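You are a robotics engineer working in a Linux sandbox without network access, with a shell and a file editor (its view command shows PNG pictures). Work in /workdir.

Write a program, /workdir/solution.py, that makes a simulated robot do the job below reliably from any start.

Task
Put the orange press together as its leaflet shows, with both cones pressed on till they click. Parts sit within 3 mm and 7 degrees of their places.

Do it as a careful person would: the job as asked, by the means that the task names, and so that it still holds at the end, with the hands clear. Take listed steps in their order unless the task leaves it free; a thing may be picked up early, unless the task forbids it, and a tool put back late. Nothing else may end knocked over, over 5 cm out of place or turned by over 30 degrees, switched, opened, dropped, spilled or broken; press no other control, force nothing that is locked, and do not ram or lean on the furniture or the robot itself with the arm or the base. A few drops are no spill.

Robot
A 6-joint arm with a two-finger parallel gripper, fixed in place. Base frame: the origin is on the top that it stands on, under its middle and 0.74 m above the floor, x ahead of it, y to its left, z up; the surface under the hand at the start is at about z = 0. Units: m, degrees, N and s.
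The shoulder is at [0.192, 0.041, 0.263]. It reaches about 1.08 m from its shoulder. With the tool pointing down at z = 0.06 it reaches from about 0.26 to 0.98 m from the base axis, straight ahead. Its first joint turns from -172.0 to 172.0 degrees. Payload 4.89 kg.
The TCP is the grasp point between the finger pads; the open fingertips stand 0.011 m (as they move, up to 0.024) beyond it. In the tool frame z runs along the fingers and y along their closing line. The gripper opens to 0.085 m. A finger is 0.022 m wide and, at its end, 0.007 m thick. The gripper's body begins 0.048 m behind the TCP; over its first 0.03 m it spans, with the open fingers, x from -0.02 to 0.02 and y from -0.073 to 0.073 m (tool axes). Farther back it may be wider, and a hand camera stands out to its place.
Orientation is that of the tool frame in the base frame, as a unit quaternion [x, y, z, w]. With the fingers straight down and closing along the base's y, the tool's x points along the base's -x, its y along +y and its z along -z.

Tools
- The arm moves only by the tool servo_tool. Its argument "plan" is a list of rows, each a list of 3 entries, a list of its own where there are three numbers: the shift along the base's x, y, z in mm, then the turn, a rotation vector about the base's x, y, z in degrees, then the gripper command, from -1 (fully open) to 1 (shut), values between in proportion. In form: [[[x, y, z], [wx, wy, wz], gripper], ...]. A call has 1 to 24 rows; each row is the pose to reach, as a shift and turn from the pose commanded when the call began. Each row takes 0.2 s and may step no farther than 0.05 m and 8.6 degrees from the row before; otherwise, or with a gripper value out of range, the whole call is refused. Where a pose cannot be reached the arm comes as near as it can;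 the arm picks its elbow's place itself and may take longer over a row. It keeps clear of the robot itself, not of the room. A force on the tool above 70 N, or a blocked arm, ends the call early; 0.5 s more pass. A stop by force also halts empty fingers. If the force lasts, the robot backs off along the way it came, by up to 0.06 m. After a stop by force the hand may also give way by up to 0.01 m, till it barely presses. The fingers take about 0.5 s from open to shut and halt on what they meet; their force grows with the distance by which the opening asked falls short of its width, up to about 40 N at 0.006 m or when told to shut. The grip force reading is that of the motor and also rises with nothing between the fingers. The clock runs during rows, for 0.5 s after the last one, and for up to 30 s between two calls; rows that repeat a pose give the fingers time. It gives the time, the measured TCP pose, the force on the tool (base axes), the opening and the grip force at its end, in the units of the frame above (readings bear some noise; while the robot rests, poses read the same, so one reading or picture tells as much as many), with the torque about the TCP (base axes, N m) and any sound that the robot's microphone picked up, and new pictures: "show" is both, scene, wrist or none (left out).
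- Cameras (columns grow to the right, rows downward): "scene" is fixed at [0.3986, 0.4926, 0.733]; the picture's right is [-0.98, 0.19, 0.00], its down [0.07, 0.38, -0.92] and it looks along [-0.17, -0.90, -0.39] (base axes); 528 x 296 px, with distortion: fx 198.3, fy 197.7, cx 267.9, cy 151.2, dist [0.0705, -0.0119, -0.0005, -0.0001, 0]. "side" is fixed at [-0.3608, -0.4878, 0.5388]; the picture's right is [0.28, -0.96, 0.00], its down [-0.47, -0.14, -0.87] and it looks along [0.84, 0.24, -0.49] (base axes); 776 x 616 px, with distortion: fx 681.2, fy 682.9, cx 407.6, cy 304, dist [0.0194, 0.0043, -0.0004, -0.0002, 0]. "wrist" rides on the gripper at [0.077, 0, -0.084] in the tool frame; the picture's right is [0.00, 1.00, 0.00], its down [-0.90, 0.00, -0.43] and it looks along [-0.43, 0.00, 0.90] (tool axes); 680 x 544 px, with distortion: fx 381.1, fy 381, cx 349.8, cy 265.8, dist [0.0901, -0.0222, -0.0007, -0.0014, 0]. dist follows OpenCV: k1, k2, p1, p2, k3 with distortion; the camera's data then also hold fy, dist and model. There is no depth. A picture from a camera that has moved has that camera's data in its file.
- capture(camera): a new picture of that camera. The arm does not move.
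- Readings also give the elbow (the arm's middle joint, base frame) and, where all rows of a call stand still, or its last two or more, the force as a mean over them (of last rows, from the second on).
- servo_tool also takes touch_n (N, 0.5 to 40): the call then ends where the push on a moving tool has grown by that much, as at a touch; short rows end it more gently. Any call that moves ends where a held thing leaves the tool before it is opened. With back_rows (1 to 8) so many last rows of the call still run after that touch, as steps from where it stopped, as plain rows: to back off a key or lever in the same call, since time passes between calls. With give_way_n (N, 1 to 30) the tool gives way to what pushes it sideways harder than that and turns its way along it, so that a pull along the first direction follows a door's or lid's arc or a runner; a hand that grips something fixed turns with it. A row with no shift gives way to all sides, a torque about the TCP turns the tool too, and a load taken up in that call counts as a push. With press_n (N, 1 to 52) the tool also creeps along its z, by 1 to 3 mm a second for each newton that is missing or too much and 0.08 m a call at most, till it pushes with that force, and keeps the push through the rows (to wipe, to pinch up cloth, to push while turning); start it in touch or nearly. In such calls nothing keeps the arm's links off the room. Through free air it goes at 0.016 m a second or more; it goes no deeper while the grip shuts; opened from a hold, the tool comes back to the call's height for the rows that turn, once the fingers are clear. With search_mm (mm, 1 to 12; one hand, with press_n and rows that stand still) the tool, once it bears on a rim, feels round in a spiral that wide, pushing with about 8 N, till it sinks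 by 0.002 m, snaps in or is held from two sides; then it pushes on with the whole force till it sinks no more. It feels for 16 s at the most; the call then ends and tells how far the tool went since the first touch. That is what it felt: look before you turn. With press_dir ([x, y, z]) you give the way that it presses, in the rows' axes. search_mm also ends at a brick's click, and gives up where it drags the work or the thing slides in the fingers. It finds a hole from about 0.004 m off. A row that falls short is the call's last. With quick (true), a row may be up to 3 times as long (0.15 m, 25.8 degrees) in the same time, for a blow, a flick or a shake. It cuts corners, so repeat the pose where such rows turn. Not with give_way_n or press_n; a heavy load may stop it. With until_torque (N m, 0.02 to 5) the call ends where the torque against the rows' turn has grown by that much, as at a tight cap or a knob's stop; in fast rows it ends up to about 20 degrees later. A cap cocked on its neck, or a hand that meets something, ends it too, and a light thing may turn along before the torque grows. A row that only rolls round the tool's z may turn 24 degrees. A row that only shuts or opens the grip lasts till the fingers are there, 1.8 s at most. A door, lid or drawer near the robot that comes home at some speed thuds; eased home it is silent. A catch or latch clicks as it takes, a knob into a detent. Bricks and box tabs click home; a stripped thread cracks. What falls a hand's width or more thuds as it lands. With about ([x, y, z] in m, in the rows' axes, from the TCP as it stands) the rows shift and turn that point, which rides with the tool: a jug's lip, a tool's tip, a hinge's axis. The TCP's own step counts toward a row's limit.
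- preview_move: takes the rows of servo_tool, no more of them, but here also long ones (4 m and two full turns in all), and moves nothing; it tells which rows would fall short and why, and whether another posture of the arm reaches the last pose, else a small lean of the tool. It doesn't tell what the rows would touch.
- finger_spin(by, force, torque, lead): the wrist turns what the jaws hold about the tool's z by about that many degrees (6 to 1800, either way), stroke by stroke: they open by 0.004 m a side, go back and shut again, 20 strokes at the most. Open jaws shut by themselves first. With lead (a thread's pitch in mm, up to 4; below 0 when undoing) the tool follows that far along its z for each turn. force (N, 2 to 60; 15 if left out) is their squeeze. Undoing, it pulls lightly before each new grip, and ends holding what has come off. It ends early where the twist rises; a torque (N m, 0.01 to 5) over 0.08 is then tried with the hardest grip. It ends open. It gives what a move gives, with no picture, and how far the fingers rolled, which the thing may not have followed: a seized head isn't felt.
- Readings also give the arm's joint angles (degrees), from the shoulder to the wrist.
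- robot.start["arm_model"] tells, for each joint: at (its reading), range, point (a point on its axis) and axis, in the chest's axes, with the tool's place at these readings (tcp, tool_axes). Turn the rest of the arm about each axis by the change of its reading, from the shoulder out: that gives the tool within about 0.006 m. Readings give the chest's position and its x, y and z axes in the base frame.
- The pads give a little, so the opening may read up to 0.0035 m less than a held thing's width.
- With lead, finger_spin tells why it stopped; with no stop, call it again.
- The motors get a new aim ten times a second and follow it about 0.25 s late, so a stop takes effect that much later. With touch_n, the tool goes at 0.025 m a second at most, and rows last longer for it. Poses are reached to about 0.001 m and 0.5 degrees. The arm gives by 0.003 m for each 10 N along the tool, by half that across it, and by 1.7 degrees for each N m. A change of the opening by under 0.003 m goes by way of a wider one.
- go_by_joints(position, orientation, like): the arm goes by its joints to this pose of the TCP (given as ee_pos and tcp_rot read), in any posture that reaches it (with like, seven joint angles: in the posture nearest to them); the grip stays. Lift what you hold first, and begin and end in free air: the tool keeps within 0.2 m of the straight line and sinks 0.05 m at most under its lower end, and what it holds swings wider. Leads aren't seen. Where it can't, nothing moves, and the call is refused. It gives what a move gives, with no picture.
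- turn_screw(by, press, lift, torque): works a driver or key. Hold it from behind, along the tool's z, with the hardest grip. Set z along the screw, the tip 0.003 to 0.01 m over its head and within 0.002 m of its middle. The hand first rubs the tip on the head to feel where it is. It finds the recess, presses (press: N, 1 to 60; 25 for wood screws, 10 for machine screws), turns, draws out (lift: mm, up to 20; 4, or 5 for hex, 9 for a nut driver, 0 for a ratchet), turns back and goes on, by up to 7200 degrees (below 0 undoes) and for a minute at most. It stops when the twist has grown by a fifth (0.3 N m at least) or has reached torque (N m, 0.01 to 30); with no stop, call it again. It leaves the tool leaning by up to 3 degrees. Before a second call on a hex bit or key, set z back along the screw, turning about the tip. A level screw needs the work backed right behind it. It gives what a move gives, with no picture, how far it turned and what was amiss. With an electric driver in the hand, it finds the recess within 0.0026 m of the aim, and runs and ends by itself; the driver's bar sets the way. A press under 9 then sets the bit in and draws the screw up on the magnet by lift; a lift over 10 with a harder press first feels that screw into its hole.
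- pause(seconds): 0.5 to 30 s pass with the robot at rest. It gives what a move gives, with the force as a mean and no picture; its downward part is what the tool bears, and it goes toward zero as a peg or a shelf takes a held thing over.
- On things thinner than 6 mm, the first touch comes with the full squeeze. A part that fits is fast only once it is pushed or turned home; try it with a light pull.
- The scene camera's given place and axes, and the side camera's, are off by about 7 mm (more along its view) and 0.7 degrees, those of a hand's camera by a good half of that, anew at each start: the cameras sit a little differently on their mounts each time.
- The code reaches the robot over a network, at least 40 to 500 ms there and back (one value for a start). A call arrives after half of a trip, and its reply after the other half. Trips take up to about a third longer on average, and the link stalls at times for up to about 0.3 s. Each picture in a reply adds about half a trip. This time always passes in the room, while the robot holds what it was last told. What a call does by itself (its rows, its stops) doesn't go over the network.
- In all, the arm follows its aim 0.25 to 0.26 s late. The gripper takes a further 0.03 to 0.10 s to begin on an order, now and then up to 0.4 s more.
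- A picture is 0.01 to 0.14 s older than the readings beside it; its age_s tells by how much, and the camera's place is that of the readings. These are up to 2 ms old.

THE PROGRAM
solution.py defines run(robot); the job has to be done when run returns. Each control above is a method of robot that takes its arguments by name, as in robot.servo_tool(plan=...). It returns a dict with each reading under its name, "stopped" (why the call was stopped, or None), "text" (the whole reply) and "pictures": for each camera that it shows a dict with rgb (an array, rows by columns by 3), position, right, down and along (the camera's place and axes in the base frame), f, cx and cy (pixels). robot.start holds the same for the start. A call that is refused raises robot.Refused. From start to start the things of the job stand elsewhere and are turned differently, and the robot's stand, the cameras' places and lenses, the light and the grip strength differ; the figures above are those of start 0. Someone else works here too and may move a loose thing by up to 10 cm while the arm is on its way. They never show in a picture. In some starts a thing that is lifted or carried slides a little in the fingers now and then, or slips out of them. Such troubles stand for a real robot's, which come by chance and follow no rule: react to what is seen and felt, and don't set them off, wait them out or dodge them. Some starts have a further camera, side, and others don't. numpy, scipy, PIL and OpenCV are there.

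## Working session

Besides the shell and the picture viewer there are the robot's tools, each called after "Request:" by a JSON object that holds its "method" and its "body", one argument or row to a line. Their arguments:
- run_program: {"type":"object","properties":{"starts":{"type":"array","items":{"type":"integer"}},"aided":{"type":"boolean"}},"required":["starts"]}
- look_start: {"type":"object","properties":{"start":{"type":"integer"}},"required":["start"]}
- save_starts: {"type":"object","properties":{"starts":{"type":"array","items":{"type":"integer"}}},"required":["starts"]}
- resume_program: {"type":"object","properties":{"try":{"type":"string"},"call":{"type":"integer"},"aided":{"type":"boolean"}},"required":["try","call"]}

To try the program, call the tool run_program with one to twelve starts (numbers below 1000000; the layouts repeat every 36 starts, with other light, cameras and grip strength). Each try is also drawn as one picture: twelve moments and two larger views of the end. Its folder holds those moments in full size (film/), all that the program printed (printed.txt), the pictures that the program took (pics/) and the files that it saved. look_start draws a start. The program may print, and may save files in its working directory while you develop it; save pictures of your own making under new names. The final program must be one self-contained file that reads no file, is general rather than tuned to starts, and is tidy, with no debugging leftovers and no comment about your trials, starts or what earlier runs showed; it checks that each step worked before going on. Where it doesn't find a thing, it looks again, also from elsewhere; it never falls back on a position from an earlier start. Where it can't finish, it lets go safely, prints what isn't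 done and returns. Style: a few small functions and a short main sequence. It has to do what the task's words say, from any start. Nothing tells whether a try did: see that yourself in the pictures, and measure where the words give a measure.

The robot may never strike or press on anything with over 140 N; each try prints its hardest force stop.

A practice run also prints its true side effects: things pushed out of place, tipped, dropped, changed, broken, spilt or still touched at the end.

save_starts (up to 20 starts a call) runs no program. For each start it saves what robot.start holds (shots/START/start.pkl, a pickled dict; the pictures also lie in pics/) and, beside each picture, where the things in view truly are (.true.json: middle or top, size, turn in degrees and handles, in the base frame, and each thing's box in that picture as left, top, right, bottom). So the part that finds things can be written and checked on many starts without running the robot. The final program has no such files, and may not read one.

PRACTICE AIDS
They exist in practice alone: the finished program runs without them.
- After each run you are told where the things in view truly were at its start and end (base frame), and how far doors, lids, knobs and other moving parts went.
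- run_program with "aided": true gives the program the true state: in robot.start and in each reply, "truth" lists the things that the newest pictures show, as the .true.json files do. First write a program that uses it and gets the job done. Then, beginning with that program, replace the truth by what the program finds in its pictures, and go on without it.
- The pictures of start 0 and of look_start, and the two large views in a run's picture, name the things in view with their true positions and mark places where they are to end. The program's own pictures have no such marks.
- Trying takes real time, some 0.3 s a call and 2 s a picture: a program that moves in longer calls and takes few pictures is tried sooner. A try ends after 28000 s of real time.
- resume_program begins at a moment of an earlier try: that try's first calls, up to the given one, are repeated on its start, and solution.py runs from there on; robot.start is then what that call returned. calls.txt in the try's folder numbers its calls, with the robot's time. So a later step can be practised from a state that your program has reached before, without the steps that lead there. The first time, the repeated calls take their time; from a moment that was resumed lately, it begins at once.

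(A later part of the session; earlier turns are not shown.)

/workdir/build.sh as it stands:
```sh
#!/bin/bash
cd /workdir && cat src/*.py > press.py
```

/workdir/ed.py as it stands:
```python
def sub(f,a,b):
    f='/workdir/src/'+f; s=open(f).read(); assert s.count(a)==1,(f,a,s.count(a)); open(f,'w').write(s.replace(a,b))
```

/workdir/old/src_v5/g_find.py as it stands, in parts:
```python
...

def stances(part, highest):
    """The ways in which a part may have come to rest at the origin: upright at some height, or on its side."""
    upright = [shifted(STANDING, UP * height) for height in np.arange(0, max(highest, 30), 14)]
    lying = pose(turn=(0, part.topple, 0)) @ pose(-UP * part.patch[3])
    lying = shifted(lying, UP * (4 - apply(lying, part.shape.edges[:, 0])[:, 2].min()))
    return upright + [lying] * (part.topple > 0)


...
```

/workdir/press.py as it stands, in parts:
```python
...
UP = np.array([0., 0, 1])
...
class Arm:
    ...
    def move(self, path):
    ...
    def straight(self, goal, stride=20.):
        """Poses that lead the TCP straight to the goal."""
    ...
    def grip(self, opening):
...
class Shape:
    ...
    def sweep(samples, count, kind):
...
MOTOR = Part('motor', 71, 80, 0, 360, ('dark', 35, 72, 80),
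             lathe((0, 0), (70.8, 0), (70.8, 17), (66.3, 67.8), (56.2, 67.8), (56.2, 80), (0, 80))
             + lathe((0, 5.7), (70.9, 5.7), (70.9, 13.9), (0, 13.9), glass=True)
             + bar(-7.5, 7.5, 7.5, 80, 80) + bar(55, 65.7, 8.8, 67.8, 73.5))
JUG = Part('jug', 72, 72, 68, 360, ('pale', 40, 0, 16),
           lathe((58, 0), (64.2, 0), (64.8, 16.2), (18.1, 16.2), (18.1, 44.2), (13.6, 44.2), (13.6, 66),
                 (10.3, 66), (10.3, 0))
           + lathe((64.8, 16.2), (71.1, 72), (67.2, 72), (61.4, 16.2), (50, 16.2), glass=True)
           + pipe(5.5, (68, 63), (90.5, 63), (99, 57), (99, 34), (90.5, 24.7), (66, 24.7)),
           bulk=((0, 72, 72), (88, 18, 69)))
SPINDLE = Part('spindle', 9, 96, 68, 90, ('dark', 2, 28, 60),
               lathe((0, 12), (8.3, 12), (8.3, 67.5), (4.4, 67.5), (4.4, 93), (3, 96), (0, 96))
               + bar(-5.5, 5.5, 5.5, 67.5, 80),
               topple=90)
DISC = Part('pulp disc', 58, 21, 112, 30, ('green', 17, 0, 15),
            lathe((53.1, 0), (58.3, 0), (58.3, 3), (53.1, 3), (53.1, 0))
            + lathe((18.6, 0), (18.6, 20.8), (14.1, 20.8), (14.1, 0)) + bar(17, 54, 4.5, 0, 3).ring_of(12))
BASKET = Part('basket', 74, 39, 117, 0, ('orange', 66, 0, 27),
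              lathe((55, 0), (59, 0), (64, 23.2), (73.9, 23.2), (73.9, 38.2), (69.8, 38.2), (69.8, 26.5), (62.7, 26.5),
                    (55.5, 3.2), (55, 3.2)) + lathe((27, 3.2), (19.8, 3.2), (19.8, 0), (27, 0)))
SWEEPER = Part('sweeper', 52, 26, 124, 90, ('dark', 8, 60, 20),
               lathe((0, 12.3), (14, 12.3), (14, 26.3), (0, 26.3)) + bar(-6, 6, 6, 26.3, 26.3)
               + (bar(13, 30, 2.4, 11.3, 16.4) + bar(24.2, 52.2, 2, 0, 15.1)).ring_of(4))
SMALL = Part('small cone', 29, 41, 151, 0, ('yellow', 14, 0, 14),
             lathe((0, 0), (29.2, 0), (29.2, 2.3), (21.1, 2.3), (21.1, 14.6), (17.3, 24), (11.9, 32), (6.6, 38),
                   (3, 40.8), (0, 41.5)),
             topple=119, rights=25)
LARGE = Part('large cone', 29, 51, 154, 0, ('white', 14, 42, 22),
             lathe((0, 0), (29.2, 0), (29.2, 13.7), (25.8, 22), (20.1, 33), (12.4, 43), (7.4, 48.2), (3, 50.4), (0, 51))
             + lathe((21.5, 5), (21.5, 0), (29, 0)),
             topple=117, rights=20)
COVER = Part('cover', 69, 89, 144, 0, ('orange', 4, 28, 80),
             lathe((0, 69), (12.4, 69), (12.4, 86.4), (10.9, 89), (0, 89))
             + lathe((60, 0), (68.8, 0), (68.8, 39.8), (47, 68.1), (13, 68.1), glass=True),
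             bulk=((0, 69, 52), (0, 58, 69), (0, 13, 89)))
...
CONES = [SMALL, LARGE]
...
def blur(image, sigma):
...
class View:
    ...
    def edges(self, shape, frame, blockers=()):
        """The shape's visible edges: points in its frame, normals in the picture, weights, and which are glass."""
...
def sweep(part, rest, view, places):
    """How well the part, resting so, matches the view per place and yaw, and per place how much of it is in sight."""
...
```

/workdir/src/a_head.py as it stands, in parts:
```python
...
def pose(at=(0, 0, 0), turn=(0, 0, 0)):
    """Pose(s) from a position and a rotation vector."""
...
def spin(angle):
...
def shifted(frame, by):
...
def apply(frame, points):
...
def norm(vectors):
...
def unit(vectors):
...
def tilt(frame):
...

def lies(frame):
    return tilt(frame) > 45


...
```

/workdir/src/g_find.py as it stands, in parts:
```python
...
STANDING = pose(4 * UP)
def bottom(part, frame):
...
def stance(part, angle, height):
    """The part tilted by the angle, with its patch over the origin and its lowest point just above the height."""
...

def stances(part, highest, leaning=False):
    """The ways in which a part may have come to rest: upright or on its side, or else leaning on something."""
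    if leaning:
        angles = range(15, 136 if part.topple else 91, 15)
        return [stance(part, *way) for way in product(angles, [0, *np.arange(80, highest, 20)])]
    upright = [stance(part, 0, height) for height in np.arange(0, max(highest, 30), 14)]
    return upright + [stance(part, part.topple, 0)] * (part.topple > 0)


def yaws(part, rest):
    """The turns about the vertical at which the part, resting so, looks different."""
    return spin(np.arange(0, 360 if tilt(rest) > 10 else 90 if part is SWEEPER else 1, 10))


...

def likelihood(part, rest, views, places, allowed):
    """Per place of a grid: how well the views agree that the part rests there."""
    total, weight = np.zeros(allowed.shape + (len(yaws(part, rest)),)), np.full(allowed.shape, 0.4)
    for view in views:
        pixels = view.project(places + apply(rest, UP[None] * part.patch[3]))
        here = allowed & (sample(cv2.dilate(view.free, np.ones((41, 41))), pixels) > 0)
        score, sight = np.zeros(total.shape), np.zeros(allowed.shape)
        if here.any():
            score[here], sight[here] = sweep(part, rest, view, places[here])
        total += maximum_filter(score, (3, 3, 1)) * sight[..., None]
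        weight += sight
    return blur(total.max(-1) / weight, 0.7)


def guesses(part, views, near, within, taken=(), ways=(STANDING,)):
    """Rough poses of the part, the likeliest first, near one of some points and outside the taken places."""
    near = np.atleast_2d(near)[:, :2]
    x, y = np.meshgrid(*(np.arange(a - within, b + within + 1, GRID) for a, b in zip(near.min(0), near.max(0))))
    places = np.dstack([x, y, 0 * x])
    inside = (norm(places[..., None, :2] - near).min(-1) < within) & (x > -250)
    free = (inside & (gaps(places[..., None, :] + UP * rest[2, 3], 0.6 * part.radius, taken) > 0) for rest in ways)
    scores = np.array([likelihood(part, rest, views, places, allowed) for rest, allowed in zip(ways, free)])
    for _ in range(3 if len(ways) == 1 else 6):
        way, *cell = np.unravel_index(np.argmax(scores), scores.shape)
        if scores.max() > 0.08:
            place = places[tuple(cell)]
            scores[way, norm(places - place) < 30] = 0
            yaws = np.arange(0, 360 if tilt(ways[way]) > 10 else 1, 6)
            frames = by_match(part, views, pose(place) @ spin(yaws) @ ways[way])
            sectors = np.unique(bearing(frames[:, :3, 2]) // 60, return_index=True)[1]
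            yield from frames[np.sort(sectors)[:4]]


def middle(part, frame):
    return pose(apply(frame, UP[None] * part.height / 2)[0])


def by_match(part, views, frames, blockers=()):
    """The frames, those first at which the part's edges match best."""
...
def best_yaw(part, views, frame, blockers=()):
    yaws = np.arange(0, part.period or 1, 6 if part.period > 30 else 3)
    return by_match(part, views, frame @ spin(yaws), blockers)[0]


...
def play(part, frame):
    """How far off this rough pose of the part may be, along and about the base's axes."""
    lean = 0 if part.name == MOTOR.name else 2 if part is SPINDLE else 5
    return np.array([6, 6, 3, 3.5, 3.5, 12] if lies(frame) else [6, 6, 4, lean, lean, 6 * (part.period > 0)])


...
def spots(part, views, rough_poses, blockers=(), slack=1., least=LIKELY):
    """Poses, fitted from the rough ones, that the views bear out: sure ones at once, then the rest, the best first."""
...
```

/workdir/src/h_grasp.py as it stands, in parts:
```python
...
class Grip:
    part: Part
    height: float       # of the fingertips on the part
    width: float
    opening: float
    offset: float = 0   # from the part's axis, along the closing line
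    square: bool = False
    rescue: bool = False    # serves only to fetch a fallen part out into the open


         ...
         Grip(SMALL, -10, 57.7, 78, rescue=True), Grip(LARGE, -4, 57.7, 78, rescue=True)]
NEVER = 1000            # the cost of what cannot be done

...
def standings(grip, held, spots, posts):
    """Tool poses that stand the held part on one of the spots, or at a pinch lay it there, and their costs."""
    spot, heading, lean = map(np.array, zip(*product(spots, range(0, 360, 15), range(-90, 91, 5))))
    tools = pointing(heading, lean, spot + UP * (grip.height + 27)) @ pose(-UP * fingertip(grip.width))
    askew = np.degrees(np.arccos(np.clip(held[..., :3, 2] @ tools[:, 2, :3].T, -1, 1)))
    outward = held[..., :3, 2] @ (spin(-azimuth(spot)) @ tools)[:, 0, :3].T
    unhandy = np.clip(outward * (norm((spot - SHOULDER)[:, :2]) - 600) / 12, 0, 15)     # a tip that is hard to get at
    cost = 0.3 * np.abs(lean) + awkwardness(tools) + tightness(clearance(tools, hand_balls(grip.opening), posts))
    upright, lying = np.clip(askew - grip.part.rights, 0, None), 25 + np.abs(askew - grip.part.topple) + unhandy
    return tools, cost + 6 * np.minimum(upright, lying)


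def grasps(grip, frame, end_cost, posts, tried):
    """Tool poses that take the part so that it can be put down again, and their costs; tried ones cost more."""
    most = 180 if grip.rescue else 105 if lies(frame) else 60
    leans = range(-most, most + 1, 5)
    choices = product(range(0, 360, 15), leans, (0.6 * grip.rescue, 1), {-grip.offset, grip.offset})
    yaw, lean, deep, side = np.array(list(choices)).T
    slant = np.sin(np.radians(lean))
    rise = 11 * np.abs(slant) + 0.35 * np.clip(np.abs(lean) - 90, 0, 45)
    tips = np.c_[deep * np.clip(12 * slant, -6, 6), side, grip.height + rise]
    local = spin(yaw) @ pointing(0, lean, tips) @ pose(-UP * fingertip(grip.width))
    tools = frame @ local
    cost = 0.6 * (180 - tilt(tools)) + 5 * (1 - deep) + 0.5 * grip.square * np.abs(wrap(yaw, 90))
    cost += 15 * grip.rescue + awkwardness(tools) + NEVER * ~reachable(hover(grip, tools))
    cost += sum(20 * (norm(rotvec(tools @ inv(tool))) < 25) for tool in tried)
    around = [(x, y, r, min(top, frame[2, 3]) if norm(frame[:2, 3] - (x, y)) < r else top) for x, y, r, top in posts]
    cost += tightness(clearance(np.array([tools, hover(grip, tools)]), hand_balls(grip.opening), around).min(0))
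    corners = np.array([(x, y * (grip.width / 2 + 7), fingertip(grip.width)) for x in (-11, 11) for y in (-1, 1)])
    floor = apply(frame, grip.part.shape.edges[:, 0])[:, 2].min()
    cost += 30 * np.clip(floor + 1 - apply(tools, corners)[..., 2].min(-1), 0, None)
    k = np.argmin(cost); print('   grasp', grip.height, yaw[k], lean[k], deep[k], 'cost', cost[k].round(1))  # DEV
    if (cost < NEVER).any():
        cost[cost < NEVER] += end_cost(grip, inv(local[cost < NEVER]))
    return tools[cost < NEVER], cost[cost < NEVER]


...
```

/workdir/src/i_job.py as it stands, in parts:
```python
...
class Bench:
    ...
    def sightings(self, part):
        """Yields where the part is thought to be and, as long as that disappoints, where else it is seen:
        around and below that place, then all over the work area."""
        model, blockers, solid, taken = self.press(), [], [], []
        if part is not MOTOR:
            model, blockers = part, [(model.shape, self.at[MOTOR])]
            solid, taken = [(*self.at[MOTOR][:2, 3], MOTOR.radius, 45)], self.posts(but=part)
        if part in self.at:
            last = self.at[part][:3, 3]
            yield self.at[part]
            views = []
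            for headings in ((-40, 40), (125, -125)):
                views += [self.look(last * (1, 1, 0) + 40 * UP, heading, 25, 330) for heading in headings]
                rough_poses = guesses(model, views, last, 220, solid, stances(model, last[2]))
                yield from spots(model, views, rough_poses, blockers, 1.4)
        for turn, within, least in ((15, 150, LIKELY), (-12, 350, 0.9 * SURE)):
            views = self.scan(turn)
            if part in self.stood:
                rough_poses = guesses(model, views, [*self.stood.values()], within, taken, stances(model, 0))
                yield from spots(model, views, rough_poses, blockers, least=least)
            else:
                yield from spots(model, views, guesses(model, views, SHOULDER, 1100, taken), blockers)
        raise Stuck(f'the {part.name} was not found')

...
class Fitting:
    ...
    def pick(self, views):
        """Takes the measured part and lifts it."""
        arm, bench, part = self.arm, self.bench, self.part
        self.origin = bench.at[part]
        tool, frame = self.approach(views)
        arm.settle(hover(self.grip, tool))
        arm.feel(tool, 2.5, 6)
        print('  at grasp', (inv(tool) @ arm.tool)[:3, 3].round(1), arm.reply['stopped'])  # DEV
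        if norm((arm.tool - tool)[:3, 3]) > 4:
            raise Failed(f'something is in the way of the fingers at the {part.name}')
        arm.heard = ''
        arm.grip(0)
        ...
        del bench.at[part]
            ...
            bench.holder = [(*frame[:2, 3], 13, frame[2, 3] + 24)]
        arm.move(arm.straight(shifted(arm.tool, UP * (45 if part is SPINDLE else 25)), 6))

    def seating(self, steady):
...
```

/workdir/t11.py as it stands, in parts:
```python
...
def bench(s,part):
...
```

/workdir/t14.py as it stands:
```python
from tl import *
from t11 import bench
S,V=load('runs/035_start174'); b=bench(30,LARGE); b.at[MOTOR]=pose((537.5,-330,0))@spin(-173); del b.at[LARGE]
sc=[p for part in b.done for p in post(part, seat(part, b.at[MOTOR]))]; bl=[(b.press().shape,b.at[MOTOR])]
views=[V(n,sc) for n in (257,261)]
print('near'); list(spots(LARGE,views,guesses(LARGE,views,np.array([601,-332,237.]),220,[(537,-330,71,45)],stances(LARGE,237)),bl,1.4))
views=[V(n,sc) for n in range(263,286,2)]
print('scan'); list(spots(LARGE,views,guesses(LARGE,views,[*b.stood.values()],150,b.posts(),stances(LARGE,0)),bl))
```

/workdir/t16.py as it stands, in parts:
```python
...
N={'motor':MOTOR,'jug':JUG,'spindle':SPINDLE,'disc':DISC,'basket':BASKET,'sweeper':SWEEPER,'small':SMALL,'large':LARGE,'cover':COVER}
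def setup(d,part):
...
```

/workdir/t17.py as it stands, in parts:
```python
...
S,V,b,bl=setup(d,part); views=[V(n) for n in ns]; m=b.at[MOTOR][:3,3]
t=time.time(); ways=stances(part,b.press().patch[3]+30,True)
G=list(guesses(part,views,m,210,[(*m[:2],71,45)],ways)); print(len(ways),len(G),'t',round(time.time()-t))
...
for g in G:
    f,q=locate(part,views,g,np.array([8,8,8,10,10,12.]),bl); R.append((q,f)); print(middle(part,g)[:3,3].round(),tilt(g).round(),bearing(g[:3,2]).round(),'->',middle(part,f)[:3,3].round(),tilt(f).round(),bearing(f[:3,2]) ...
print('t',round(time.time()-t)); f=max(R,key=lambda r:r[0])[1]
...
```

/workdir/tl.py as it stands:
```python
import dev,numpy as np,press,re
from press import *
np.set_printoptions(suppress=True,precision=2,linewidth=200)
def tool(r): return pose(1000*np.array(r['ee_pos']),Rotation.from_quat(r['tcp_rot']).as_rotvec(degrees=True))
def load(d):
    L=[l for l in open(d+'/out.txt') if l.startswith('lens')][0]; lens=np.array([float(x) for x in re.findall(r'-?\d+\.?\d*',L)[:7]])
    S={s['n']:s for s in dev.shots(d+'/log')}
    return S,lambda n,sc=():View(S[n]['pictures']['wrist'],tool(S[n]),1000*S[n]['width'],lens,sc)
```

```bash
cd /workdir && cat > /tmp/e1.py <<'EOF'
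import sys,re; sys.path.insert(0,'/workdir')
from ed import sub
f='g_find.py'
s=open('/workdir/src/'+f).read()
a=s.index('def stances('); b=s.index('def yaws(')
s=s[:a]+'''def stances(part, highest):
    """The ways in which a part may have come to rest at the origin: upright at some height, or on its side."""
    upright = [shifted(STANDING, UP * height) for height in np.arange(0, max(highest, 30), 14)]
    return upright + [stance(part, part.topple, 0)] * (part.topple > 0)


'''+s[b:]
open('/workdir/src/'+f,'w').write(s)
sub(f,'''            yaws = np.arange(0, 360 if tilt(ways[way]) > 10 else 1, 6)
            frames = by_match(part, views, pose(place) @ spin(yaws) @ ways[way])
''','''            turns = spin(np.arange(0, 360 if leans(ways[way]) else 1, 6))
            frames = by_match(part, views, pose(place) @ turns @ ways[way])
''')
sub(f,'360 if tilt(rest) > 10 else','360 if leans(rest) else')
sub(f,'''    yaws = np.arange(0, part.period or 1, 6 if part.period > 30 else 3)
    return by_match(part, views, frame @ spin(yaws), blockers)[0]''','''    turns = spin(np.arange(0, part.period or 1, 6 if part.period > 30 else 3))
    return by_match(part, views, frame @ turns, blockers)[0]''')
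sub(f,'3.5, 3.5, 12] if lies(frame) else','3.5, 3.5, 12] if leans(frame) else')
sub('a_head.py','''def lies(frame):''','''def leans(frame):
    return tilt(frame) > 12


def lies(frame):''')
sub(f,'''def middle(part, frame):''','''def askew(part, views, motor, solid):
    """Rough poses of a part that leans against the press or lies tilted on it."""
    angles = range(15, 136 if part in CONES else 91, 15)
    for within, heights in ((95 + part.radius, [0]), (65, range(70, max(part.seat, 80) + 20, 14))):
        ways = [stance(part, *way) for way in product(angles, heights)]
        yield from guesses(part, views, motor[:3, 3], within, solid, ways)


def middle(part, frame):''')
f='h_grasp.py'
sub(f,'''    most = 180 if grip.rescue else 105 if lies(frame) else 60
    leans = range(-most, most + 1, 5)
    choices = product(range(0, 360, 15), leans, (0.6 * grip.rescue, 1), {-grip.offset, grip.offset})
''','''    most = grip.lean if lies(frame) else min(grip.lean, 60)
    slants, sides = range(-most, most + 1, 5), {-grip.offset, grip.offset}
    choices = product(range(0, 360, 15), slants, (0.6 * grip.rescue, 1), sides)
''')
sub(f,'''    floor = apply(frame, grip.part.shape.edges[:, 0])[:, 2].min()
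    cost += 30 * np.clip(floor + 1 -''','''    cost += 30 * np.clip(bottom(grip.part, frame) + 1 -''')
s=open('/workdir/src/'+f).read()
a=s.index('    offset: float = 0'); b=s.index('NEVER = 1000')
s=s[:a]+'''    lean: int           # how far the fingers may slant against the part's axis
    offset: float = 0   # from the part's axis, along the closing line
    square: bool = False

    @property
    def rescue(self):
        """Whether it serves only to fetch a fallen part out into the open."""
        return self.lean == 180


GRIPS = [Grip(JUG, 47, 26.5, 50, 40), Grip(SPINDLE, 69.5, 11, 36, 105, square=True), Grip(DISC, 5.5, 36, 60, 60),
         Grip(BASKET, 28.5, 3.8, 22, 45, offset=71.8), Grip(SWEEPER, 17.5, 28, 50, 60), Grip(SMALL, 4, 41.5, 62, 105),
         Grip(LARGE, 2.5, 57.7, 78, 105), Grip(COVER, 72, 25, 50, 60),
         Grip(SPINDLE, 40, 16.6, 30, 180), Grip(SPINDLE, 12, 16.6, 30, 180),
         Grip(SMALL, -10, 57.7, 78, 180), Grip(LARGE, -4, 57.7, 78, 180)]
'''+s[b:]
open('/workdir/src/'+f,'w').write(s)
f='i_job.py'
sub(f,'''                yield from spots(model, views, rough_poses, blockers, 1.4)
''','''                yield from spots(model, views, rough_poses, blockers, 1.4)
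            if part is not MOTOR:
                yield from spots(part, views, askew(part, views, self.at[MOTOR], solid), blockers, 2)
''')
sub(f,'''        arm.move(arm.straight(shifted(arm.tool, UP * (45 if part is SPINDLE else 25)), 6))
''','''        outward = (middle(part, frame) - bench.at[MOTOR])[:3, 3] * (1, 1, 0)
        against_press = leans(frame) and 0 < norm(outward) - MOTOR.radius < part.radius + 20
        lift = UP * (45 if part is SPINDLE else 25) + 20 * unit(outward) * against_press
        arm.move(arm.straight(shifted(arm.tool, lift), 6))
''')
EOF
python3 /tmp/e1.py && grep -n "askew" src/h_grasp.py && sed -i 's/askew = np/off = np/; s/np.clip(askew - /np.clip(off - /; s/np.abs(askew - /np.abs(off - /' src/h_grasp.py && ./build.sh; export OMP_NUM_THREADS=1
python3 - <<'EOF'
s=open('/workdir/t17.py').read()
a=s.index('t=time.time()'); b=s.index('ims=[]')
s=s[:a]+"t=time.time(); G=list(askew(part,views,b.at[MOTOR],[(*m[:2],71,45)])); print(len(G),'t',round(time.time()-t))\n"+s[b:]
s=s.replace("np.array([8,8,8,10,10,12.])","2*play(part,g)").replace("R.append((q,f)); print(","R.append((q,f)); q>0.27 and print(len(R),")
open('/workdir/t17.py','w').write(s)
EOF
(python3 t17.py 037_start181 jug 503,-189,56 69,73,78,80 > o1.txt &  python3 t17.py 037_start182 jug 559,-256,79 63,66,69,73 > o2.txt; wait); cat o1.txt o2.txt;  python3 t17.py 037_start180 basket 439,-403,68 276,279,282,285
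```

```text
57:    askew = np.degrees(np.arccos(np.clip(held[..., :3, 2] @ tools[:, 2, :3].T, -1, 1)))
61:    upright, lying = np.clip(askew - grip.part.rights, 0, None), 25 + np.abs(askew - grip.part.topple) + unhandy
48 t 47
21 [ 520. -197.   75.] 90.0 72.0 -> [ 515. -198.   68.] 85.0 64.0 0.39
22 [ 524. -198.   75.] 90.0 60.0 -> [ 515. -198.   68.] 85.0 64.0 0.39
t 72
48 t 79
25 [ 592. -390.  159.] 90.0 -24.0 -> [ 604. -402.  149.] 93.0 -16.0 0.28
t 111
48 t 42
1 [ 436. -405.   66.] 60.0 -144.0 -> [ 439. -404.   67.] 55.0 -144.0 0.56
3 [ 434. -403.   66.] 60.0 -114.0 -> [ 439. -404.   67.] 55.0 -144.0 0.56
5 [ 440. -405.   60.] 45.0 -144.0 -> [ 439. -404.   67.] 55.0 -144.0 0.55
7 [ 440. -413.   60.] 45.0 132.0 -> [ 453. -412.   43.] 45.0 126.0 0.27
8 [ 442. -409.   60.] 45.0 180.0 -> [ 439. -404.   67.] 55.0 -144.0 0.56
9 [ 432. -404.   74.] 75.0 -144.0 -> [ 439. -404.   67.] 55.0 -144.0 0.56
10 [ 433. -409.   74.] 75.0 180.0 -> [ 439. -404.   67.] 55.0 -144.0 0.55
11 [ 429. -402.   74.] 75.0 -114.0 -> [ 439. -404.   67.] 55.0 -144.0 0.55
15 [ 439. -411.   50.] 30.0 -144.0 -> [ 439. -404.   67.] 55.0 -144.0 0.56
16 [ 440. -414.   50.] 30.0 180.0 -> [ 439. -404.   67.] 55.0 -144.0 0.55
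22 [ 417. -430.   78.] 90.0 60.0 -> [ 426. -417.   65.] 111.0 39.0 0.37
23 [ 425. -417.   78.] 90.0 -120.0 -> [ 439. -404.   67.] 55.0 -144.0 0.55
24 [ 424. -417.   78.] 90.0 -114.0 -> [ 439. -404.   67.] 55.0 -144.0 0.55
t 61
```

```bash
cd /workdir && cat > /tmp/e1.py <<'EOF'
import sys,re; sys.path.insert(0,'/workdir')
from ed import sub
f='g_find.py'
sub(f,'def askew(part, views, motor, solid):','def askew(part, views, motor):')
sub(f,'within, solid, ways)\n\n\ndef middle','within, ways=ways)\n\n\ndef middle')
sub('i_job.py','askew(part, views, self.at[MOTOR], solid)','askew(part, views, self.at[MOTOR])')
EOF
python3 /tmp/e1.py; ./build.sh; sed -i 's/,\[(\*m\[:2\],71,45)\]))/))/' t17.py; export OMP_NUM_THREADS=1
cat > t19.py <<'EOF'
from t16 import *
import press
d='runs/'+sys.argv[1]; part=N[sys.argv[2]]; p=np.array([float(x) for x in sys.argv[3].split(',')]); ns=[int(x) for x in sys.argv[4].split(',')]
S,V,b,bl=setup(d,part); views=[V(n) for n in ns]; m=b.at[MOTOR][:3,3]
w=95+part.radius; x,y=np.meshgrid(m[0]+np.arange(-w,w,5.),m[1]+np.arange(-w,w,5.)); places=np.dstack([x,y,0*x]); allowed=norm(places-m)<w; true=norm(places[...,:2]-p[:2])<25
for a in range(15,91,15):
    rest=stance(part,a,0); T=[];W=[]
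    for view in views:
        score, sight = np.zeros(allowed.shape+(36,)), np.zeros(allowed.shape); score[allowed],sight[allowed]=sweep(part,rest,view,places[allowed]); T.append(maximum_filter(score,(3,3,1))); W.append(sight)
    T=np.array(T);W=np.array(W); tot=(T*W[...,None]).sum(0); out=[]
    for name,s in dict(base=tot.max(-1)/(W.sum(0)+.4),prior=tot.max(-1)/(W.sum(0)+2),sub=(tot.max(-1)-tot.mean(-1))/(W.sum(0)+.4),both=(tot.max(-1)-tot.mean(-1))/(W.sum(0)+2)).items():
        s=blur(s,0.7); out.append(f'{name} {s[true].max():.2f}/{s[norm(places[...,:2]-p[:2])>50].max():.2f}')
    print(a,*out)
EOF
(python3 t19.py 037_start181 jug 508,-214,56 69,73,78,80 > o1.txt &  python3 t19.py 037_start182 jug 570,-266,79 63,66,69,73 > o2.txt; wait); cat o1.txt o2.txt
```

```text
15 base 0.18/0.20 prior 0.13/0.10 sub 0.07/0.08 both 0.05/0.04
30 base 0.15/0.23 prior 0.11/0.11 sub 0.06/0.16 both 0.04/0.08
45 base 0.15/0.22 prior 0.11/0.11 sub 0.06/0.16 both 0.04/0.08
60 base 0.17/0.22 prior 0.12/0.10 sub 0.08/0.17 both 0.06/0.07
75 base 0.19/0.22 prior 0.13/0.11 sub 0.11/0.16 both 0.07/0.07
90 base 0.22/0.22 prior 0.15/0.11 sub 0.13/0.16 both 0.09/0.07
15 base 0.23/0.22 prior 0.18/0.09 sub 0.09/0.09 both 0.07/0.05
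30 base 0.29/0.27 prior 0.23/0.14 sub 0.15/0.16 both 0.12/0.08
45 base 0.39/0.23 prior 0.30/0.10 sub 0.25/0.18 both 0.19/0.07
60 base 0.25/0.29 prior 0.20/0.15 sub 0.15/0.20 both 0.12/0.11
75 base 0.19/0.30 prior 0.15/0.15 sub 0.12/0.21 both 0.09/0.11
90 base 0.16/0.24 prior 0.13/0.13 sub 0.09/0.16 both 0.07/0.09
```

```bash
cd /workdir && cat > /tmp/e1.py <<'EOF'
import sys,re; sys.path.insert(0,'/workdir')
from ed import sub
f='g_find.py'
sub(f,'''def likelihood(part, rest, views, places, allowed):
    """Per place of a grid: how well the views agree that the part rests there."""''','''def likelihood(part, rest, views, places, allowed, doubt):
    """Per place of a grid: how well the views agree that the part rests there; doubt counts as so many against."""''')
sub(f,'np.full(allowed.shape, 0.4)','np.full(allowed.shape, doubt)')
sub(f,'ways=(STANDING,)):','ways=(STANDING,), doubt=0.4):')
sub(f,'places, allowed) for rest, allowed','places, allowed, doubt) for rest, allowed')
sub(f,'within, ways=ways)','within, ways=ways, doubt=2.)')
EOF
python3 /tmp/e1.py; ./build.sh; export OMP_NUM_THREADS=1
(python3 t17.py 037_start181 jug 503,-189,56 69,73,78,80 > o1.txt &  python3 t17.py 037_start182 jug 559,-256,79 63,66,69,73 > o2.txt; wait); cat o1.txt; head -5 o2.txt; tail -1 o2.txt; python3 t14.py | cut -c1-110 | awk '$NF>0.3 || /^near|^scan/' | head -20
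```

```text
24 t 65
1 [ 522. -192.   75.] 90.0 66.0 -> [ 515. -198.   68.] 85.0 64.0 0.39
2 [ 524. -193.   75.] 90.0 60.0 -> [ 515. -198.   68.] 85.0 64.0 0.39
5 [ 520. -187.   75.] 75.0 72.0 -> [ 515. -198.   68.] 85.0 64.0 0.39
7 [ 524. -189.   75.] 75.0 60.0 -> [ 515. -198.   68.] 85.0 64.0 0.39
18 [ 487. -208.   75.] 75.0 66.0 -> [ 515. -198.   68.] 85.0 64.0 0.39
23 [ 520. -184.   78.] 60.0 72.0 -> [ 515. -198.   69.] 85.0 64.0 0.39
t 109
48 t 122
1 [ 573. -251.   75.] 45.0 66.0 -> [ 575. -253.   71.] 46.0 69.0 0.47
2 [ 574. -252.   75.] 45.0 60.0 -> [ 575. -253.   71.] 46.0 69.0 0.47
4 [ 560. -252.   75.] 45.0 120.0 -> [ 575. -253.   70.] 46.0 69.0 0.48
5 [ 575. -255.   67.] 30.0 72.0 -> [ 575. -253.   71.] 46.0 69.0 0.47
t 203
near
   spot large cone [ 601. -434.   37.] [ 592.5 -416.4   36.2] 125.3 0.52
   spot large cone [ 603. -435.   37.] [ 592.5 -416.4   36.2] 125.3 0.51
scan
```

```bash
cd /workdir && cp -r src old/src_v6 && cat > mk.py <<'EOF'
import sys,json,random
N=['jug','spindle','pulp disc','basket','sweeper','small cone','large cone','cover']
F={}
for s in sys.argv[3:]:
    random.seed(int(s)); P=[float(x) for x in sys.argv[2].split(',')]; F[s]={n:[sys.argv[1]] for n,p in zip(N,P) if random.random()<p}
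json.dump(F,open('faults.json','w')); print({k:[n[:3] for n in v] for k,v in F.items()})
EOF
python3 mk.py near .6,.3,.6,.7,.7,.7,.8,1 186 187 188 189 190 191; cp devrun.py solution.py
```

```text
{'186': ['jug', 'pul', 'bas', 'swe', 'sma', 'cov'], '187': ['jug', 'pul', 'bas', 'swe', 'sma', 'lar', 'cov'], '188': ['pul', 'swe', 'sma', 'lar', 'cov'], '189': ['jug', 'pul', 'bas', 'lar', 'cov'], '190': ['jug', 'bas', 'swe', 'lar', 'cov'], '191': ['bas', 'swe', 'sma', 'lar', 'cov']}
```

Request:
{"method": "run_program", "body": {
  "starts": [186,187,188,189,190,191]
}}

```text
start 186: the program ran to its end; ended at 692 s after 315 calls; force stops 0; side effects: none; picture: runs/038_start186/film.png
truly, at the start (base frame, m): press motor middle [0.53, -0.244, 0.04], turned -95.0 degrees; juice jug middle [0.737, -0.265, 0.044], turned 177.0 degrees; drive spindle middle [0.375, -0.272, 0.056], turned 178.0 degrees; pulp disc middle [0.948, -0.4, 0.019], turned -171.0 degrees; strainer basket middle [0.444, -0.539, 0.024], turned 113.0 degrees; pulp sweeper middle [0.713, -0.419, 0.021], turned -163.0 degrees; dust cover middle [0.195, -0.281, 0.053], turned 178.0 degrees; small cone middle [0.184, -0.468, 0.029], turned 42.0 degrees; large cone middle [0.88, -0.258, 0.034], turned 155.0 degrees; parts board middle [0.272, -0.354, 0.016], turned 178.0 degrees
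truly, at the end (base frame, m): press motor middle [0.53, -0.243, 0.04], turned -95.0 degrees; juice jug middle [0.529, -0.262, 0.104], turned -94.0 degrees; drive spindle middle [0.53, -0.243, 0.116], turned 176.0 degrees; pulp disc middle [0.53, -0.244, 0.123], turned -125.0 degrees; strainer basket middle [0.504, -0.441, 0.019], turned -111.0 degrees; pulp sweeper middle [0.713, -0.419, 0.021], turned -163.0 degrees; dust cover middle [0.195, -0.281, 0.053], turned 178.0 degrees; small cone middle [0.184, -0.468, 0.029], turned 42.0 degrees; large cone middle [0.88, -0.258, 0.034], turned 155.0 degrees; parts board middle [0.272, -0.354, 0.016], turned 178.0 degrees

start 187: the program ran to its end; ended at 648 s after 349 calls; force stops 0; side effects: none; picture: runs/038_start187/film.png
truly, at the start (base frame, m): press motor middle [0.483, -0.274, 0.04], turned 4.0 degrees; juice jug middle [0.69, -0.17, 0.043], turned -144.0 degrees; drive spindle middle [0.315, -0.269, 0.056], turned -179.0 degrees; pulp disc middle [0.905, -0.386, 0.017], turned 92.0 degrees; strainer basket middle [0.334, -0.537, 0.024], turned 4.0 degrees; pulp sweeper middle [0.66, -0.419, 0.021], turned -160.0 degrees; dust cover middle [0.136, -0.288, 0.053], turned -179.0 degrees; small cone middle [0.265, -0.414, 0.029], turned 91.0 degrees; large cone middle [0.853, -0.228, 0.034], turned -180.0 degrees; orange press leaflet middle [0.73, -0.575, 0.133], turned 180.0 degrees; parts board middle [0.735, -0.334, 0.004], turned 180.0 degrees
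truly, at the end (base frame, m): press motor middle [0.483, -0.274, 0.04], turned 4.0 degrees; juice jug middle [0.501, -0.273, 0.104], turned 4.0 degrees; drive spindle middle [0.483, -0.274, 0.116], turned -86.0 degrees; pulp disc middle [0.636, -0.347, 0.019], turned 41.0 degrees; strainer basket middle [0.334, -0.537, 0.024], turned 4.0 degrees; pulp sweeper middle [0.674, -0.429, 0.021], turned -167.0 degrees; dust cover middle [0.136, -0.288, 0.053], turned -179.0 degrees; small cone middle [0.265, -0.414, 0.029], turned 91.0 degrees; large cone middle [0.853, -0.228, 0.034], turned -180.0 degrees; parts board middle [0.217, -0.356, 0.016], turned -179.0 degrees

start 188: the program ran to its end; ended at 1112 s after 558 calls; force stops 0; side effects: none; picture: runs/038_start188/film.png
truly, at the start (base frame, m): press motor middle [0.53, -0.334, 0.04], turned 180.0 degrees; juice jug middle [0.746, -0.187, 0.044], turned 32.0 degrees; drive spindle middle [0.372, -0.269, 0.056], turned 175.0 degrees; pulp disc middle [0.877, -0.409, 0.019], turned 175.0 degrees; strainer basket middle [0.333, -0.417, 0.027], turned 175.0 degrees; pulp sweeper middle [0.712, -0.4, 0.021], turned -165.0 degrees; dust cover middle [0.192, -0.267, 0.053], turned 175.0 degrees; small cone middle [0.182, -0.477, 0.029], turned -66.0 degrees; large cone middle [0.981, -0.304, 0.03], turned 46.0 degrees
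truly, at the end (base frame, m): press motor middle [0.53, -0.334, 0.04], turned -180.0 degrees; juice jug middle [0.511, -0.335, 0.104], turned -179.0 degrees; drive spindle middle [0.53, -0.334, 0.116], turned 180.0 degrees; pulp disc middle [0.529, -0.335, 0.123], turned -179.0 degrees; strainer basket middle [0.529, -0.334, 0.136], turned -155.0 degrees; pulp sweeper middle [0.531, -0.335, 0.137], turned 179.0 degrees; dust cover middle [0.528, -0.334, 0.188], turned 146.0 degrees; small cone middle [0.53, -0.334, 0.171], turned -101.0 degrees; large cone middle [0.53, -0.334, 0.179], turned -115.0 degrees; parts board middle [0.265, -0.344, 0.016], turned 175.0 degrees

start 189: the program ran to its end; ended at 339 s after 140 calls; force stops 0; side effects: none; picture: runs/038_start189/film.png
truly, at the start (base frame, m): press motor middle [0.48, -0.284, 0.04], turned 180.0 degrees; juice jug middle [0.676, -0.195, 0.044], turned -179.0 degrees; drive spindle middle [0.317, -0.22, 0.056], turned 179.0 degrees; pulp disc middle [0.907, -0.282, 0.017], turned 146.0 degrees; strainer basket middle [0.096, -0.389, 0.027], turned -90.0 degrees; pulp sweeper middle [0.663, -0.35, 0.021], turned -159.0 degrees; dust cover middle [0.285, -0.399, 0.053], turned -33.0 degrees; small cone middle [0.259, -0.119, 0.021], turned -169.0 degrees; large cone middle [0.851, -0.148, 0.034], turned 91.0 degrees
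truly, at the end (base frame, m): press motor middle [0.48, -0.284, 0.04], turned -180.0 degrees; juice jug middle [0.809, -0.347, 0.046], turned -37.0 degrees; drive spindle middle [0.317, -0.22, 0.056], turned 179.0 degrees; pulp disc middle [0.909, -0.28, 0.019], turned 151.0 degrees; strainer basket middle [0.096, -0.389, 0.027], turned -90.0 degrees; pulp sweeper middle [0.666, -0.353, 0.021], turned -160.0 degrees; dust cover middle [0.285, -0.399, 0.053], turned -33.0 degrees; small cone middle [0.259, -0.119, 0.021], turned -169.0 degrees; large cone middle [0.851, -0.148, 0.034], turned 91.0 degrees; parts board middle [0.216, -0.304, 0.016], turned 179.0 degrees

start 190: the program ran to its end; ended at 2267 s after 883 calls; force stops 0; side effects: none; picture: runs/038_start190/film.png
truly, at the start (base frame, m): press motor middle [0.527, -0.253, 0.04], turned 178.0 degrees; juice jug middle [0.727, -0.264, 0.044], turned -180.0 degrees; drive spindle middle [0.36, -0.224, 0.056], turned -176.0 degrees; pulp disc middle [0.9, -0.395, 0.019], turned 101.0 degrees; strainer basket middle [0.447, -0.55, 0.019], turned 73.0 degrees; pulp sweeper middle [0.623, -0.409, 0.019], turned 94.0 degrees; dust cover middle [0.258, -0.273, 0.053], turned -177.0 degrees; small cone middle [0.255, -0.457, 0.029], turned 109.0 degrees; large cone middle [0.87, -0.219, 0.034], turned -45.0 degrees; parts board middle [0.267, -0.316, 0.016], turned -176.0 degrees
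truly, at the end (base frame, m): press motor middle [0.527, -0.253, 0.04], turned 178.0 degrees; juice jug middle [0.51, -0.252, 0.104], turned 176.0 degrees; drive spindle middle [0.527, -0.253, 0.116], turned -178.0 degrees; pulp disc middle [0.528, -0.253, 0.123], turned 86.0 degrees; strainer basket middle [0.527, -0.252, 0.136], turned 122.0 degrees; pulp sweeper middle [0.527, -0.253, 0.149], turned -178.0 degrees; dust cover middle [0.258, -0.273, 0.053], turned -177.0 degrees; small cone middle [0.251, -0.457, 0.029], turned 89.0 degrees; large cone middle [0.872, -0.217, 0.034], turned -46.0 degrees; parts board middle [0.267, -0.316, 0.016], turned -176.0 degrees

start 191: the program ran to its end; ended at 922 s after 498 calls; force stops 0; side effects: none; picture: runs/038_start191/film.png
truly, at the start (base frame, m): press motor middle [0.53, -0.334, 0.04], turned 180.0 degrees; juice jug middle [0.724, -0.263, 0.044], turned 179.0 degrees; drive spindle middle [0.367, -0.26, 0.056], turned -179.0 degrees; pulp disc middle [0.868, -0.417, 0.019], turned 179.0 degrees; strainer basket middle [0.344, -0.411, 0.027], turned -179.0 degrees; pulp sweeper middle [0.703, -0.418, 0.021], turned -162.0 degrees; dust cover middle [0.261, -0.187, 0.051], turned 177.0 degrees; small cone middle [0.202, -0.42, 0.029], turned -144.0 degrees; large cone middle [0.912, -0.182, 0.032], turned -44.0 degrees
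truly, at the end (base frame, m): press motor middle [0.53, -0.334, 0.04], turned 180.0 degrees; juice jug middle [0.512, -0.334, 0.104], turned 178.0 degrees; drive spindle middle [0.53, -0.334, 0.116], turned -179.0 degrees; pulp disc middle [0.53, -0.335, 0.123], turned -152.0 degrees; strainer basket middle [0.53, -0.335, 0.136], turned -163.0 degrees; pulp sweeper middle [0.53, -0.334, 0.137], turned 180.0 degrees; dust cover middle [0.319, -0.304, 0.052], turned 37.0 degrees; small cone middle [0.53, -0.334, 0.171], turned -173.0 degrees; large cone middle [0.53, -0.334, 0.179], turned -35.0 degrees; parts board middle [0.268, -0.346, 0.016], turned -179.0 degrees
```

```bash
cd /workdir; python3 sm.py runs/038*; for s in 186 187 189 190 191; do echo; echo "#### $s"; tac runs/038_start$s/out.txt | awk '{print} /^==/{exit}' | tac | grep -v "spot\|grasp " | cut -c1-130 | head -24; done
```

```text
038_start186 real 1165 cpu 244 worst 1.1/3.3 ['jug 6:FAULT', 'jug 6:the fingers are empty.', 'pulp :FAULT', 'pulp :the fingers are empty.', 'baske:FAULT', 'baske:the fingers are empty.', 'Stopped: the basket was not found. Not in place: basket, sweeper, small cone, large cone, '] lowq ['jug 60.08', 'pulp 0.0', 'baske0.01', 'baske0.2', 'baske0.17', 'baske0.19', 'baske0.16', 'baske0.16']
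038_start187 real 1118 cpu 213 worst 0.7/0.6 ['jug 5:FAULT', 'jug 5:the fingers are empty.', 'pulp :FAULT', 'pulp :the fingers are empty.', 'pulp :the fingers are empty.', 'pulp :the fingers are empty.', 'pulp :the fingers are empty.', 'pulp :the fingers are empty.', 'pulp :the fingers are empty.', 'pulp :the fingers are empty.', 'pulp :the fingers are empty.', 'pulp :the fingers are empty.', 'pulp :the fingers are empty.', 'pulp :the fingers are empty.', 'pulp :the fingers are empty.', 'Stopped: the pulp disc could not be put on. Not in place: pulp disc, basket, sweeper, smal'] lowq ['jug 50.09', 'pulp 0.02']
038_start188 real 1860 cpu 361 worst 40.6/21.6 ['pulp :FAULT', 'pulp :the fingers are empty.', 'sweep:FAULT', 'sweep:the fingers are empty.', 'small:FAULT', 'small:the fingers are empty.', 'small:slid1/5q0.46', 'large:the large cone has moved.', 'large:FAULT', 'large:the fingers are empty.', 'cover:FAULT', 'cover:the fingers are empty.', 'cover:slid4/1q0.35'] lowq ['pulp 0.0', 'sweep0.02', 'small0.0', 'large0.06', 'large0.04', 'large0.01', 'large0.02', 'large0.06', 'large0.1', 'large0.07', 'large0.0', 'cover0.0']
038_start189 real 837 cpu 334 worst 0.0/0.0 ['jug 6:FAULT', 'jug 6:the fingers are empty.', 'jug 6:look', 'Stopped: the jug was not found. Not in place: jug, spindle, pulp disc, basket, sweeper, sm'] lowq ['jug 60.1', 'jug 60.07']
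038_start190 real 4665 cpu 214 worst 3.3/7.2 ['jug 6:FAULT', 'jug 6:the fingers are empty.', 'baske:FAULT', 'baske:the fingers are empty.', 'sweep:FAULT', 'sweep:the fingers are empty.', 'sweep:something is in the way of the fingers at the ', 'sweep:slid1/5q0.28', 'sweep:something is in the way of the fingers at the ', 'sweep:slid8/7q0.17', 'sweep:the sweeper has shifted in the fingers.', 'small:wriggled', 'small:wriggled', 'small:wriggled', 'small:the small cone did not go in.', 'small:wriggled', 'small:wriggled', 'small:wriggled', 'small:the small cone did not go in.', 'small:slid2/6q0.49', 'small:wriggled', 'small:wriggled', 'small:wriggled', 'small:the small cone did not go in.', 'small:the fingers are empty.', 'small:slid2/6q0.52', 'small:wriggled', 'small:slid4/8q0.52', 'small:wriggled', 'small:wriggled', 'small:the small cone did not go in.', 'small:slid1/9q0.48', 'small:wriggled', 'small:wriggled', 'small:wriggled', 'small:the small cone did not go in.', 'small:wriggled', 'small:wriggled', 'small:wriggled', 'small:the small cone did not go in.', 'small:wriggled', 'small:slid4/8q0.5', 'small:wriggled', 'small:wriggled', 'small:the small cone did not go in.', 'small:wriggled', 'small:wriggled', 'small:wriggled', 'small:the small cone did not go in.', 'small:wriggled', 'small:wriggled', 'small:wriggled', 'small:the small cone did not go in.', 'small:wriggled', 'small:slid8/9q0.36', 'small:wriggled', 'small:wriggled', 'small:the small cone did not go in.', 'small:slid2/10q0.48', 'small:wriggled', 'small:wriggled', 'small:wriggled', 'small:the small cone did not go in.', 'Stopped: the small cone could not be put on. Not in place: small cone, large cone, cover'] lowq ['jug 60.1', 'baske0.01', 'sweep0.07', 'sweep0.34', 'sweep0.27', 'sweep0.28', 'sweep0.26', 'sweep0.29',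 'small0.2', 'small0.0']
038_start191 real 1522 cpu 267 worst 33.0/28.9 ['baske:FAULT', 'baske:the fingers are empty.', 'sweep:FAULT', 'sweep:the fingers are empty.', 'small:FAULT', 'small:the fingers are empty.', 'large:FAULT', 'large:the fingers are empty.', 'cover:FAULT', 'cover:the fingers are empty.', 'Stopped: the cover was not found. Not in place: cover'] lowq ['jug 60.08', 'baske0.01', 'sweep0.04', 'small0.0', 'large0.03', 'cover0.0', 'cover0.22']

#### 186
== basket 441.6
  measured [ 444.3 -537.6    4.9] 4.4 0.0 [0.56 0.53]
  hover 0.46
  refit [-0.1 -0.1  0.1] 4.5
  width 4.2
FAULT near
dropped at [ 525. -321.  200.] from press 78.0
Trying again: the fingers are empty.
  measured [ 521.2 -331.8  194.8] 10.1 18.9 [0.01 0.08]
  measured [ 501.7 -440.3  -10. ] 4.3 0.2 [0.22 0.2 ]
  measured [ 500.7 -431.     0.5] 7.8 0.0 [0.19 0.17]
  measured [ 500.8 -439.2   -6.9] 0.7 -0.1 [0.22 0.19]
  measured [ 491.4 -428.1    9.5] 5.6 0.0 [0.16 0.2 ]
  measured [ 492.9 -426.4   11.1] 8.5 -0.1 [0.16 0.18]
Stopped: the basket was not found. Not in place: basket, sweeper, small cone, large cone, cover
real 1165 cpu 244

#### 187
== pulp disc 308.1
  measured [ 903.6 -385.5    7.4] 6.9 31.8 [0.54 0.52]
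  hover 0.54
  refit [ 0.  -0.   0.1] 6.9
  width 37.0
FAULT near
dropped at [ 525. -293.  195.] from press 47.0
Trying again: the fingers are empty.
  measured [ 531.1 -299.8  194.6] 5.1 14.5 [0.02 0.09]
  measured [ 635.8 -346.4   26. ] 0.3 41.3 [0.48 0.5 ]
  hover 0.51
  refit [ 0.  -0.1  0.1] 0.3
Trying again: the fingers are empty.
  measured [ 635.8 -346.6   26.2] 0.3 41.3 [0.39 0.49]
  hover 0.53
  refit [0.  0.  0.1] 0.2
Trying again: the fingers are empty.
  measured [ 635.6 -346.5   25.9] 0.4 41.3 [0.39 0.49]
  hover 0.5
  refit [ 0.1 -0.  -0. ] 0.4
Trying again: the fingers are empty.
  measured [ 635.5 -346.4   26.2] 0.2 41.3 [0.39 0.49]
  hover 0.48
  refit [ 0.1  0.  -0.1] 0.3

#### 189
== jug 65.9
  measured [ 714.9 -230.6   15.2] 9.8 -160.4 [0.15 0.1 ]
  measured [ 723.2 -248.9    8.3] 0.1 -176.0 [0.54 0.52]
  hover 0.52
  refit [0.1 0.1 0. ] 0.1
  width 26.700000000000003
FAULT near
dropped at [ 502. -286.  259.] from press 22.0
Trying again: the fingers are empty.
  measured [ 500.6 -295.8  256.2] 5.2 168.9 [0.08 0.07]
look failed
Stopped: the jug was not found. Not in place: jug, spindle, pulp disc, basket, sweeper, small cone, large cone, cover
real 837 cpu 334

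#### 190
== small cone 671.8
  measured [ 255.1 -457.3    8.6] 0.1 0.0 [0.6  0.57]
  hover 0.52
  refit [ 0.1  0.  -0.1] 0.2
  width 41.6
   in hand [-0.1  0.5 -0.7] [-0.2  0.7  0. ] 0.49
   in hand [ 0.1  0.6 -1.3] [ 0.1 -0.7  0. ] 0.49
  press seen 0.32 0.3 [0.  0.8]
  lowered [ 0.6 -0.2 12. ] True  41.6
  wriggled [ 2.1  4.8 10.5] None  41.6
  lowered [ 2.1  4.5 10.6] True  41.6
   in hand [-0.6  0.1 -0.3] [0.  0.4 0. ] 0.46
   in hand [ 0.1  0.  -2.4] [ 0.1 -2.1 -0.1] 0.5
  press seen 0.33 0.38 [0.4 0.1]
  lowered [ 1.  -0.5 11. ] True  41.6
  wriggled [ 2.3  4.1 10.5] None  41.6
  lowered [ 2.1  4.4 10.8] True  41.6
   in hand [ 0.1 -0.  -0.7] [ 0.4  0.7 -0. ] 0.47
   in hand [ 0.7 -0.1 -2.4] [ 0.1 -2.6  0. ] 0.5
  press seen 0.33 0.37 [0.5 0.1]
  lowered [ 0.2 -0.3 11.3] True  41.6
  wriggled [ 2.9  4.1 11.1] None  41.6
  lowered [ 2.9  4.1 11.4] True  41.6
Trying again: the small cone did not go in.

#### 191
== cover 721.3
  measured [ 260.8 -190.3    7.5] 5.9 0.0 [0.47 0.45]
  hover 0.46
  refit [ 0.  -0.1  0. ] 5.9
  width 25.4
FAULT near
dropped at [ 444. -296.  232.] from press 93.0
Trying again: the fingers are empty.
  measured [ 440.1 -298.1  238.3] 2.5 21.0 [0.   0.09]
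  measured [ 528.2 -339.2   20.3] 29.2 -150.0 [0.24 0.22]
Stopped: the cover was not found. Not in place: cover
real 1522 cpu 267
```

```bash
cd /workdir && export OMP_NUM_THREADS=1; python3 crop.py 038_start186 504,-441,19 038_start187 636,-347,19 038_start189 809,-347,46 038_start190 527,-253,149 038_start191 319,-304,52; tac runs/038_start190/out.txt | awk '/^== small/{f=1} f{print} /^== sweeper/{exit}' | tac | grep -v "grasp " | cut -c1-120 | tail -42
```

```text
  measured [ 635.1 -407.9    6. ] 8.6 29.3 [0.57 0.51]
  hover 0.64
  refit [ 0. -0.  0.] 8.6
  width 28.0
FAULT near
dropped at [ 572. -308.  197.] from press 71.0
Trying again: the fingers are empty.
  measured [ 564.9 -309.6  199.4] 6.3 63.5 [0.07 0.1 ]
   spot sweeper [ 607. -438.    4.] [ 611.6 -436.6  -10.8] 11.3 0.4
   spot sweeper [ 602. -438.   18.] [ 609.9 -434.2   -1. ] 15.9 0.39
   spot sweeper [ 602. -443.   32.] [ 608.8 -435.8    7.9] 16.9 0.36
   spot sweeper [ 602. -443.   46.] [ 608.  -444.5   25. ] 17.2 0.28
   spot sweeper [ 597. -443.   60.] [ 604.9 -441.1   47.4] 4.1 0.21
   spot sweeper [ 607. -413.   60.] [ 602.8 -414.7   61. ] 3.4 0.21
  measured [ 610.5 -436.1  -12.6] 9.2 63.6 [0.35 0.34]
  hover 0.25
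  refit [-0.   0.2  0.1] 9.0
Trying again: something is in the way of the fingers at the sweeper.
  measured [ 610.8 -433.9  -12.5] 7.0 62.9 [0.32 0.27]
  hover 0.27
  refit [0.  0.3 0. ] 7.2
  width 28.400000000000002
   in hand [-0.2  0.3 -0.2] [ 0.2 -0.1  0.1] 0.25
   in hand [-0.2  0.3 -1.3] [-0.5  5.1 -0.3] 0.28
  press seen 0.36 0.38 [-0.2 -0.2]
  lowered [ 0.3 -1.2 -0.9] True  27.799999999999997
  measured [ 524.9 -253.8  122.1] 5.2 80.7 [0.3  0.28]
  check [ 2.5  1.  -1.9] 5.2 -7.2
  hover 0.22
  refit [ 0.  -0.  -0.1] 5.5
Trying again: something is in the way of the fingers at the sweeper.
  measured [ 525.  -253.7  123.5] 6.7 80.9 [0.29 0.26]
  check [ 2.3  1.  -0.5] 6.7 -7.1
  hover 0.26
  refit [-0.1 -0.1  0.3] 6.6
  width 28.299999999999997
   in hand [-0.3 -0.1 -0.2] [1.  0.6 0.4] 0.15
   in hand [2.3 1.4 7.9] [-0.3 -6.8  7.2] 0.17
Trying again: the sweeper has shifted in the fingers.
  measured [ 525.4 -254.3  123.7] 6.9 92.2 [0.3  0.29]
  check [ 1.9  1.5 -0.3] 6.9 4.3
== small cone 671.8
```

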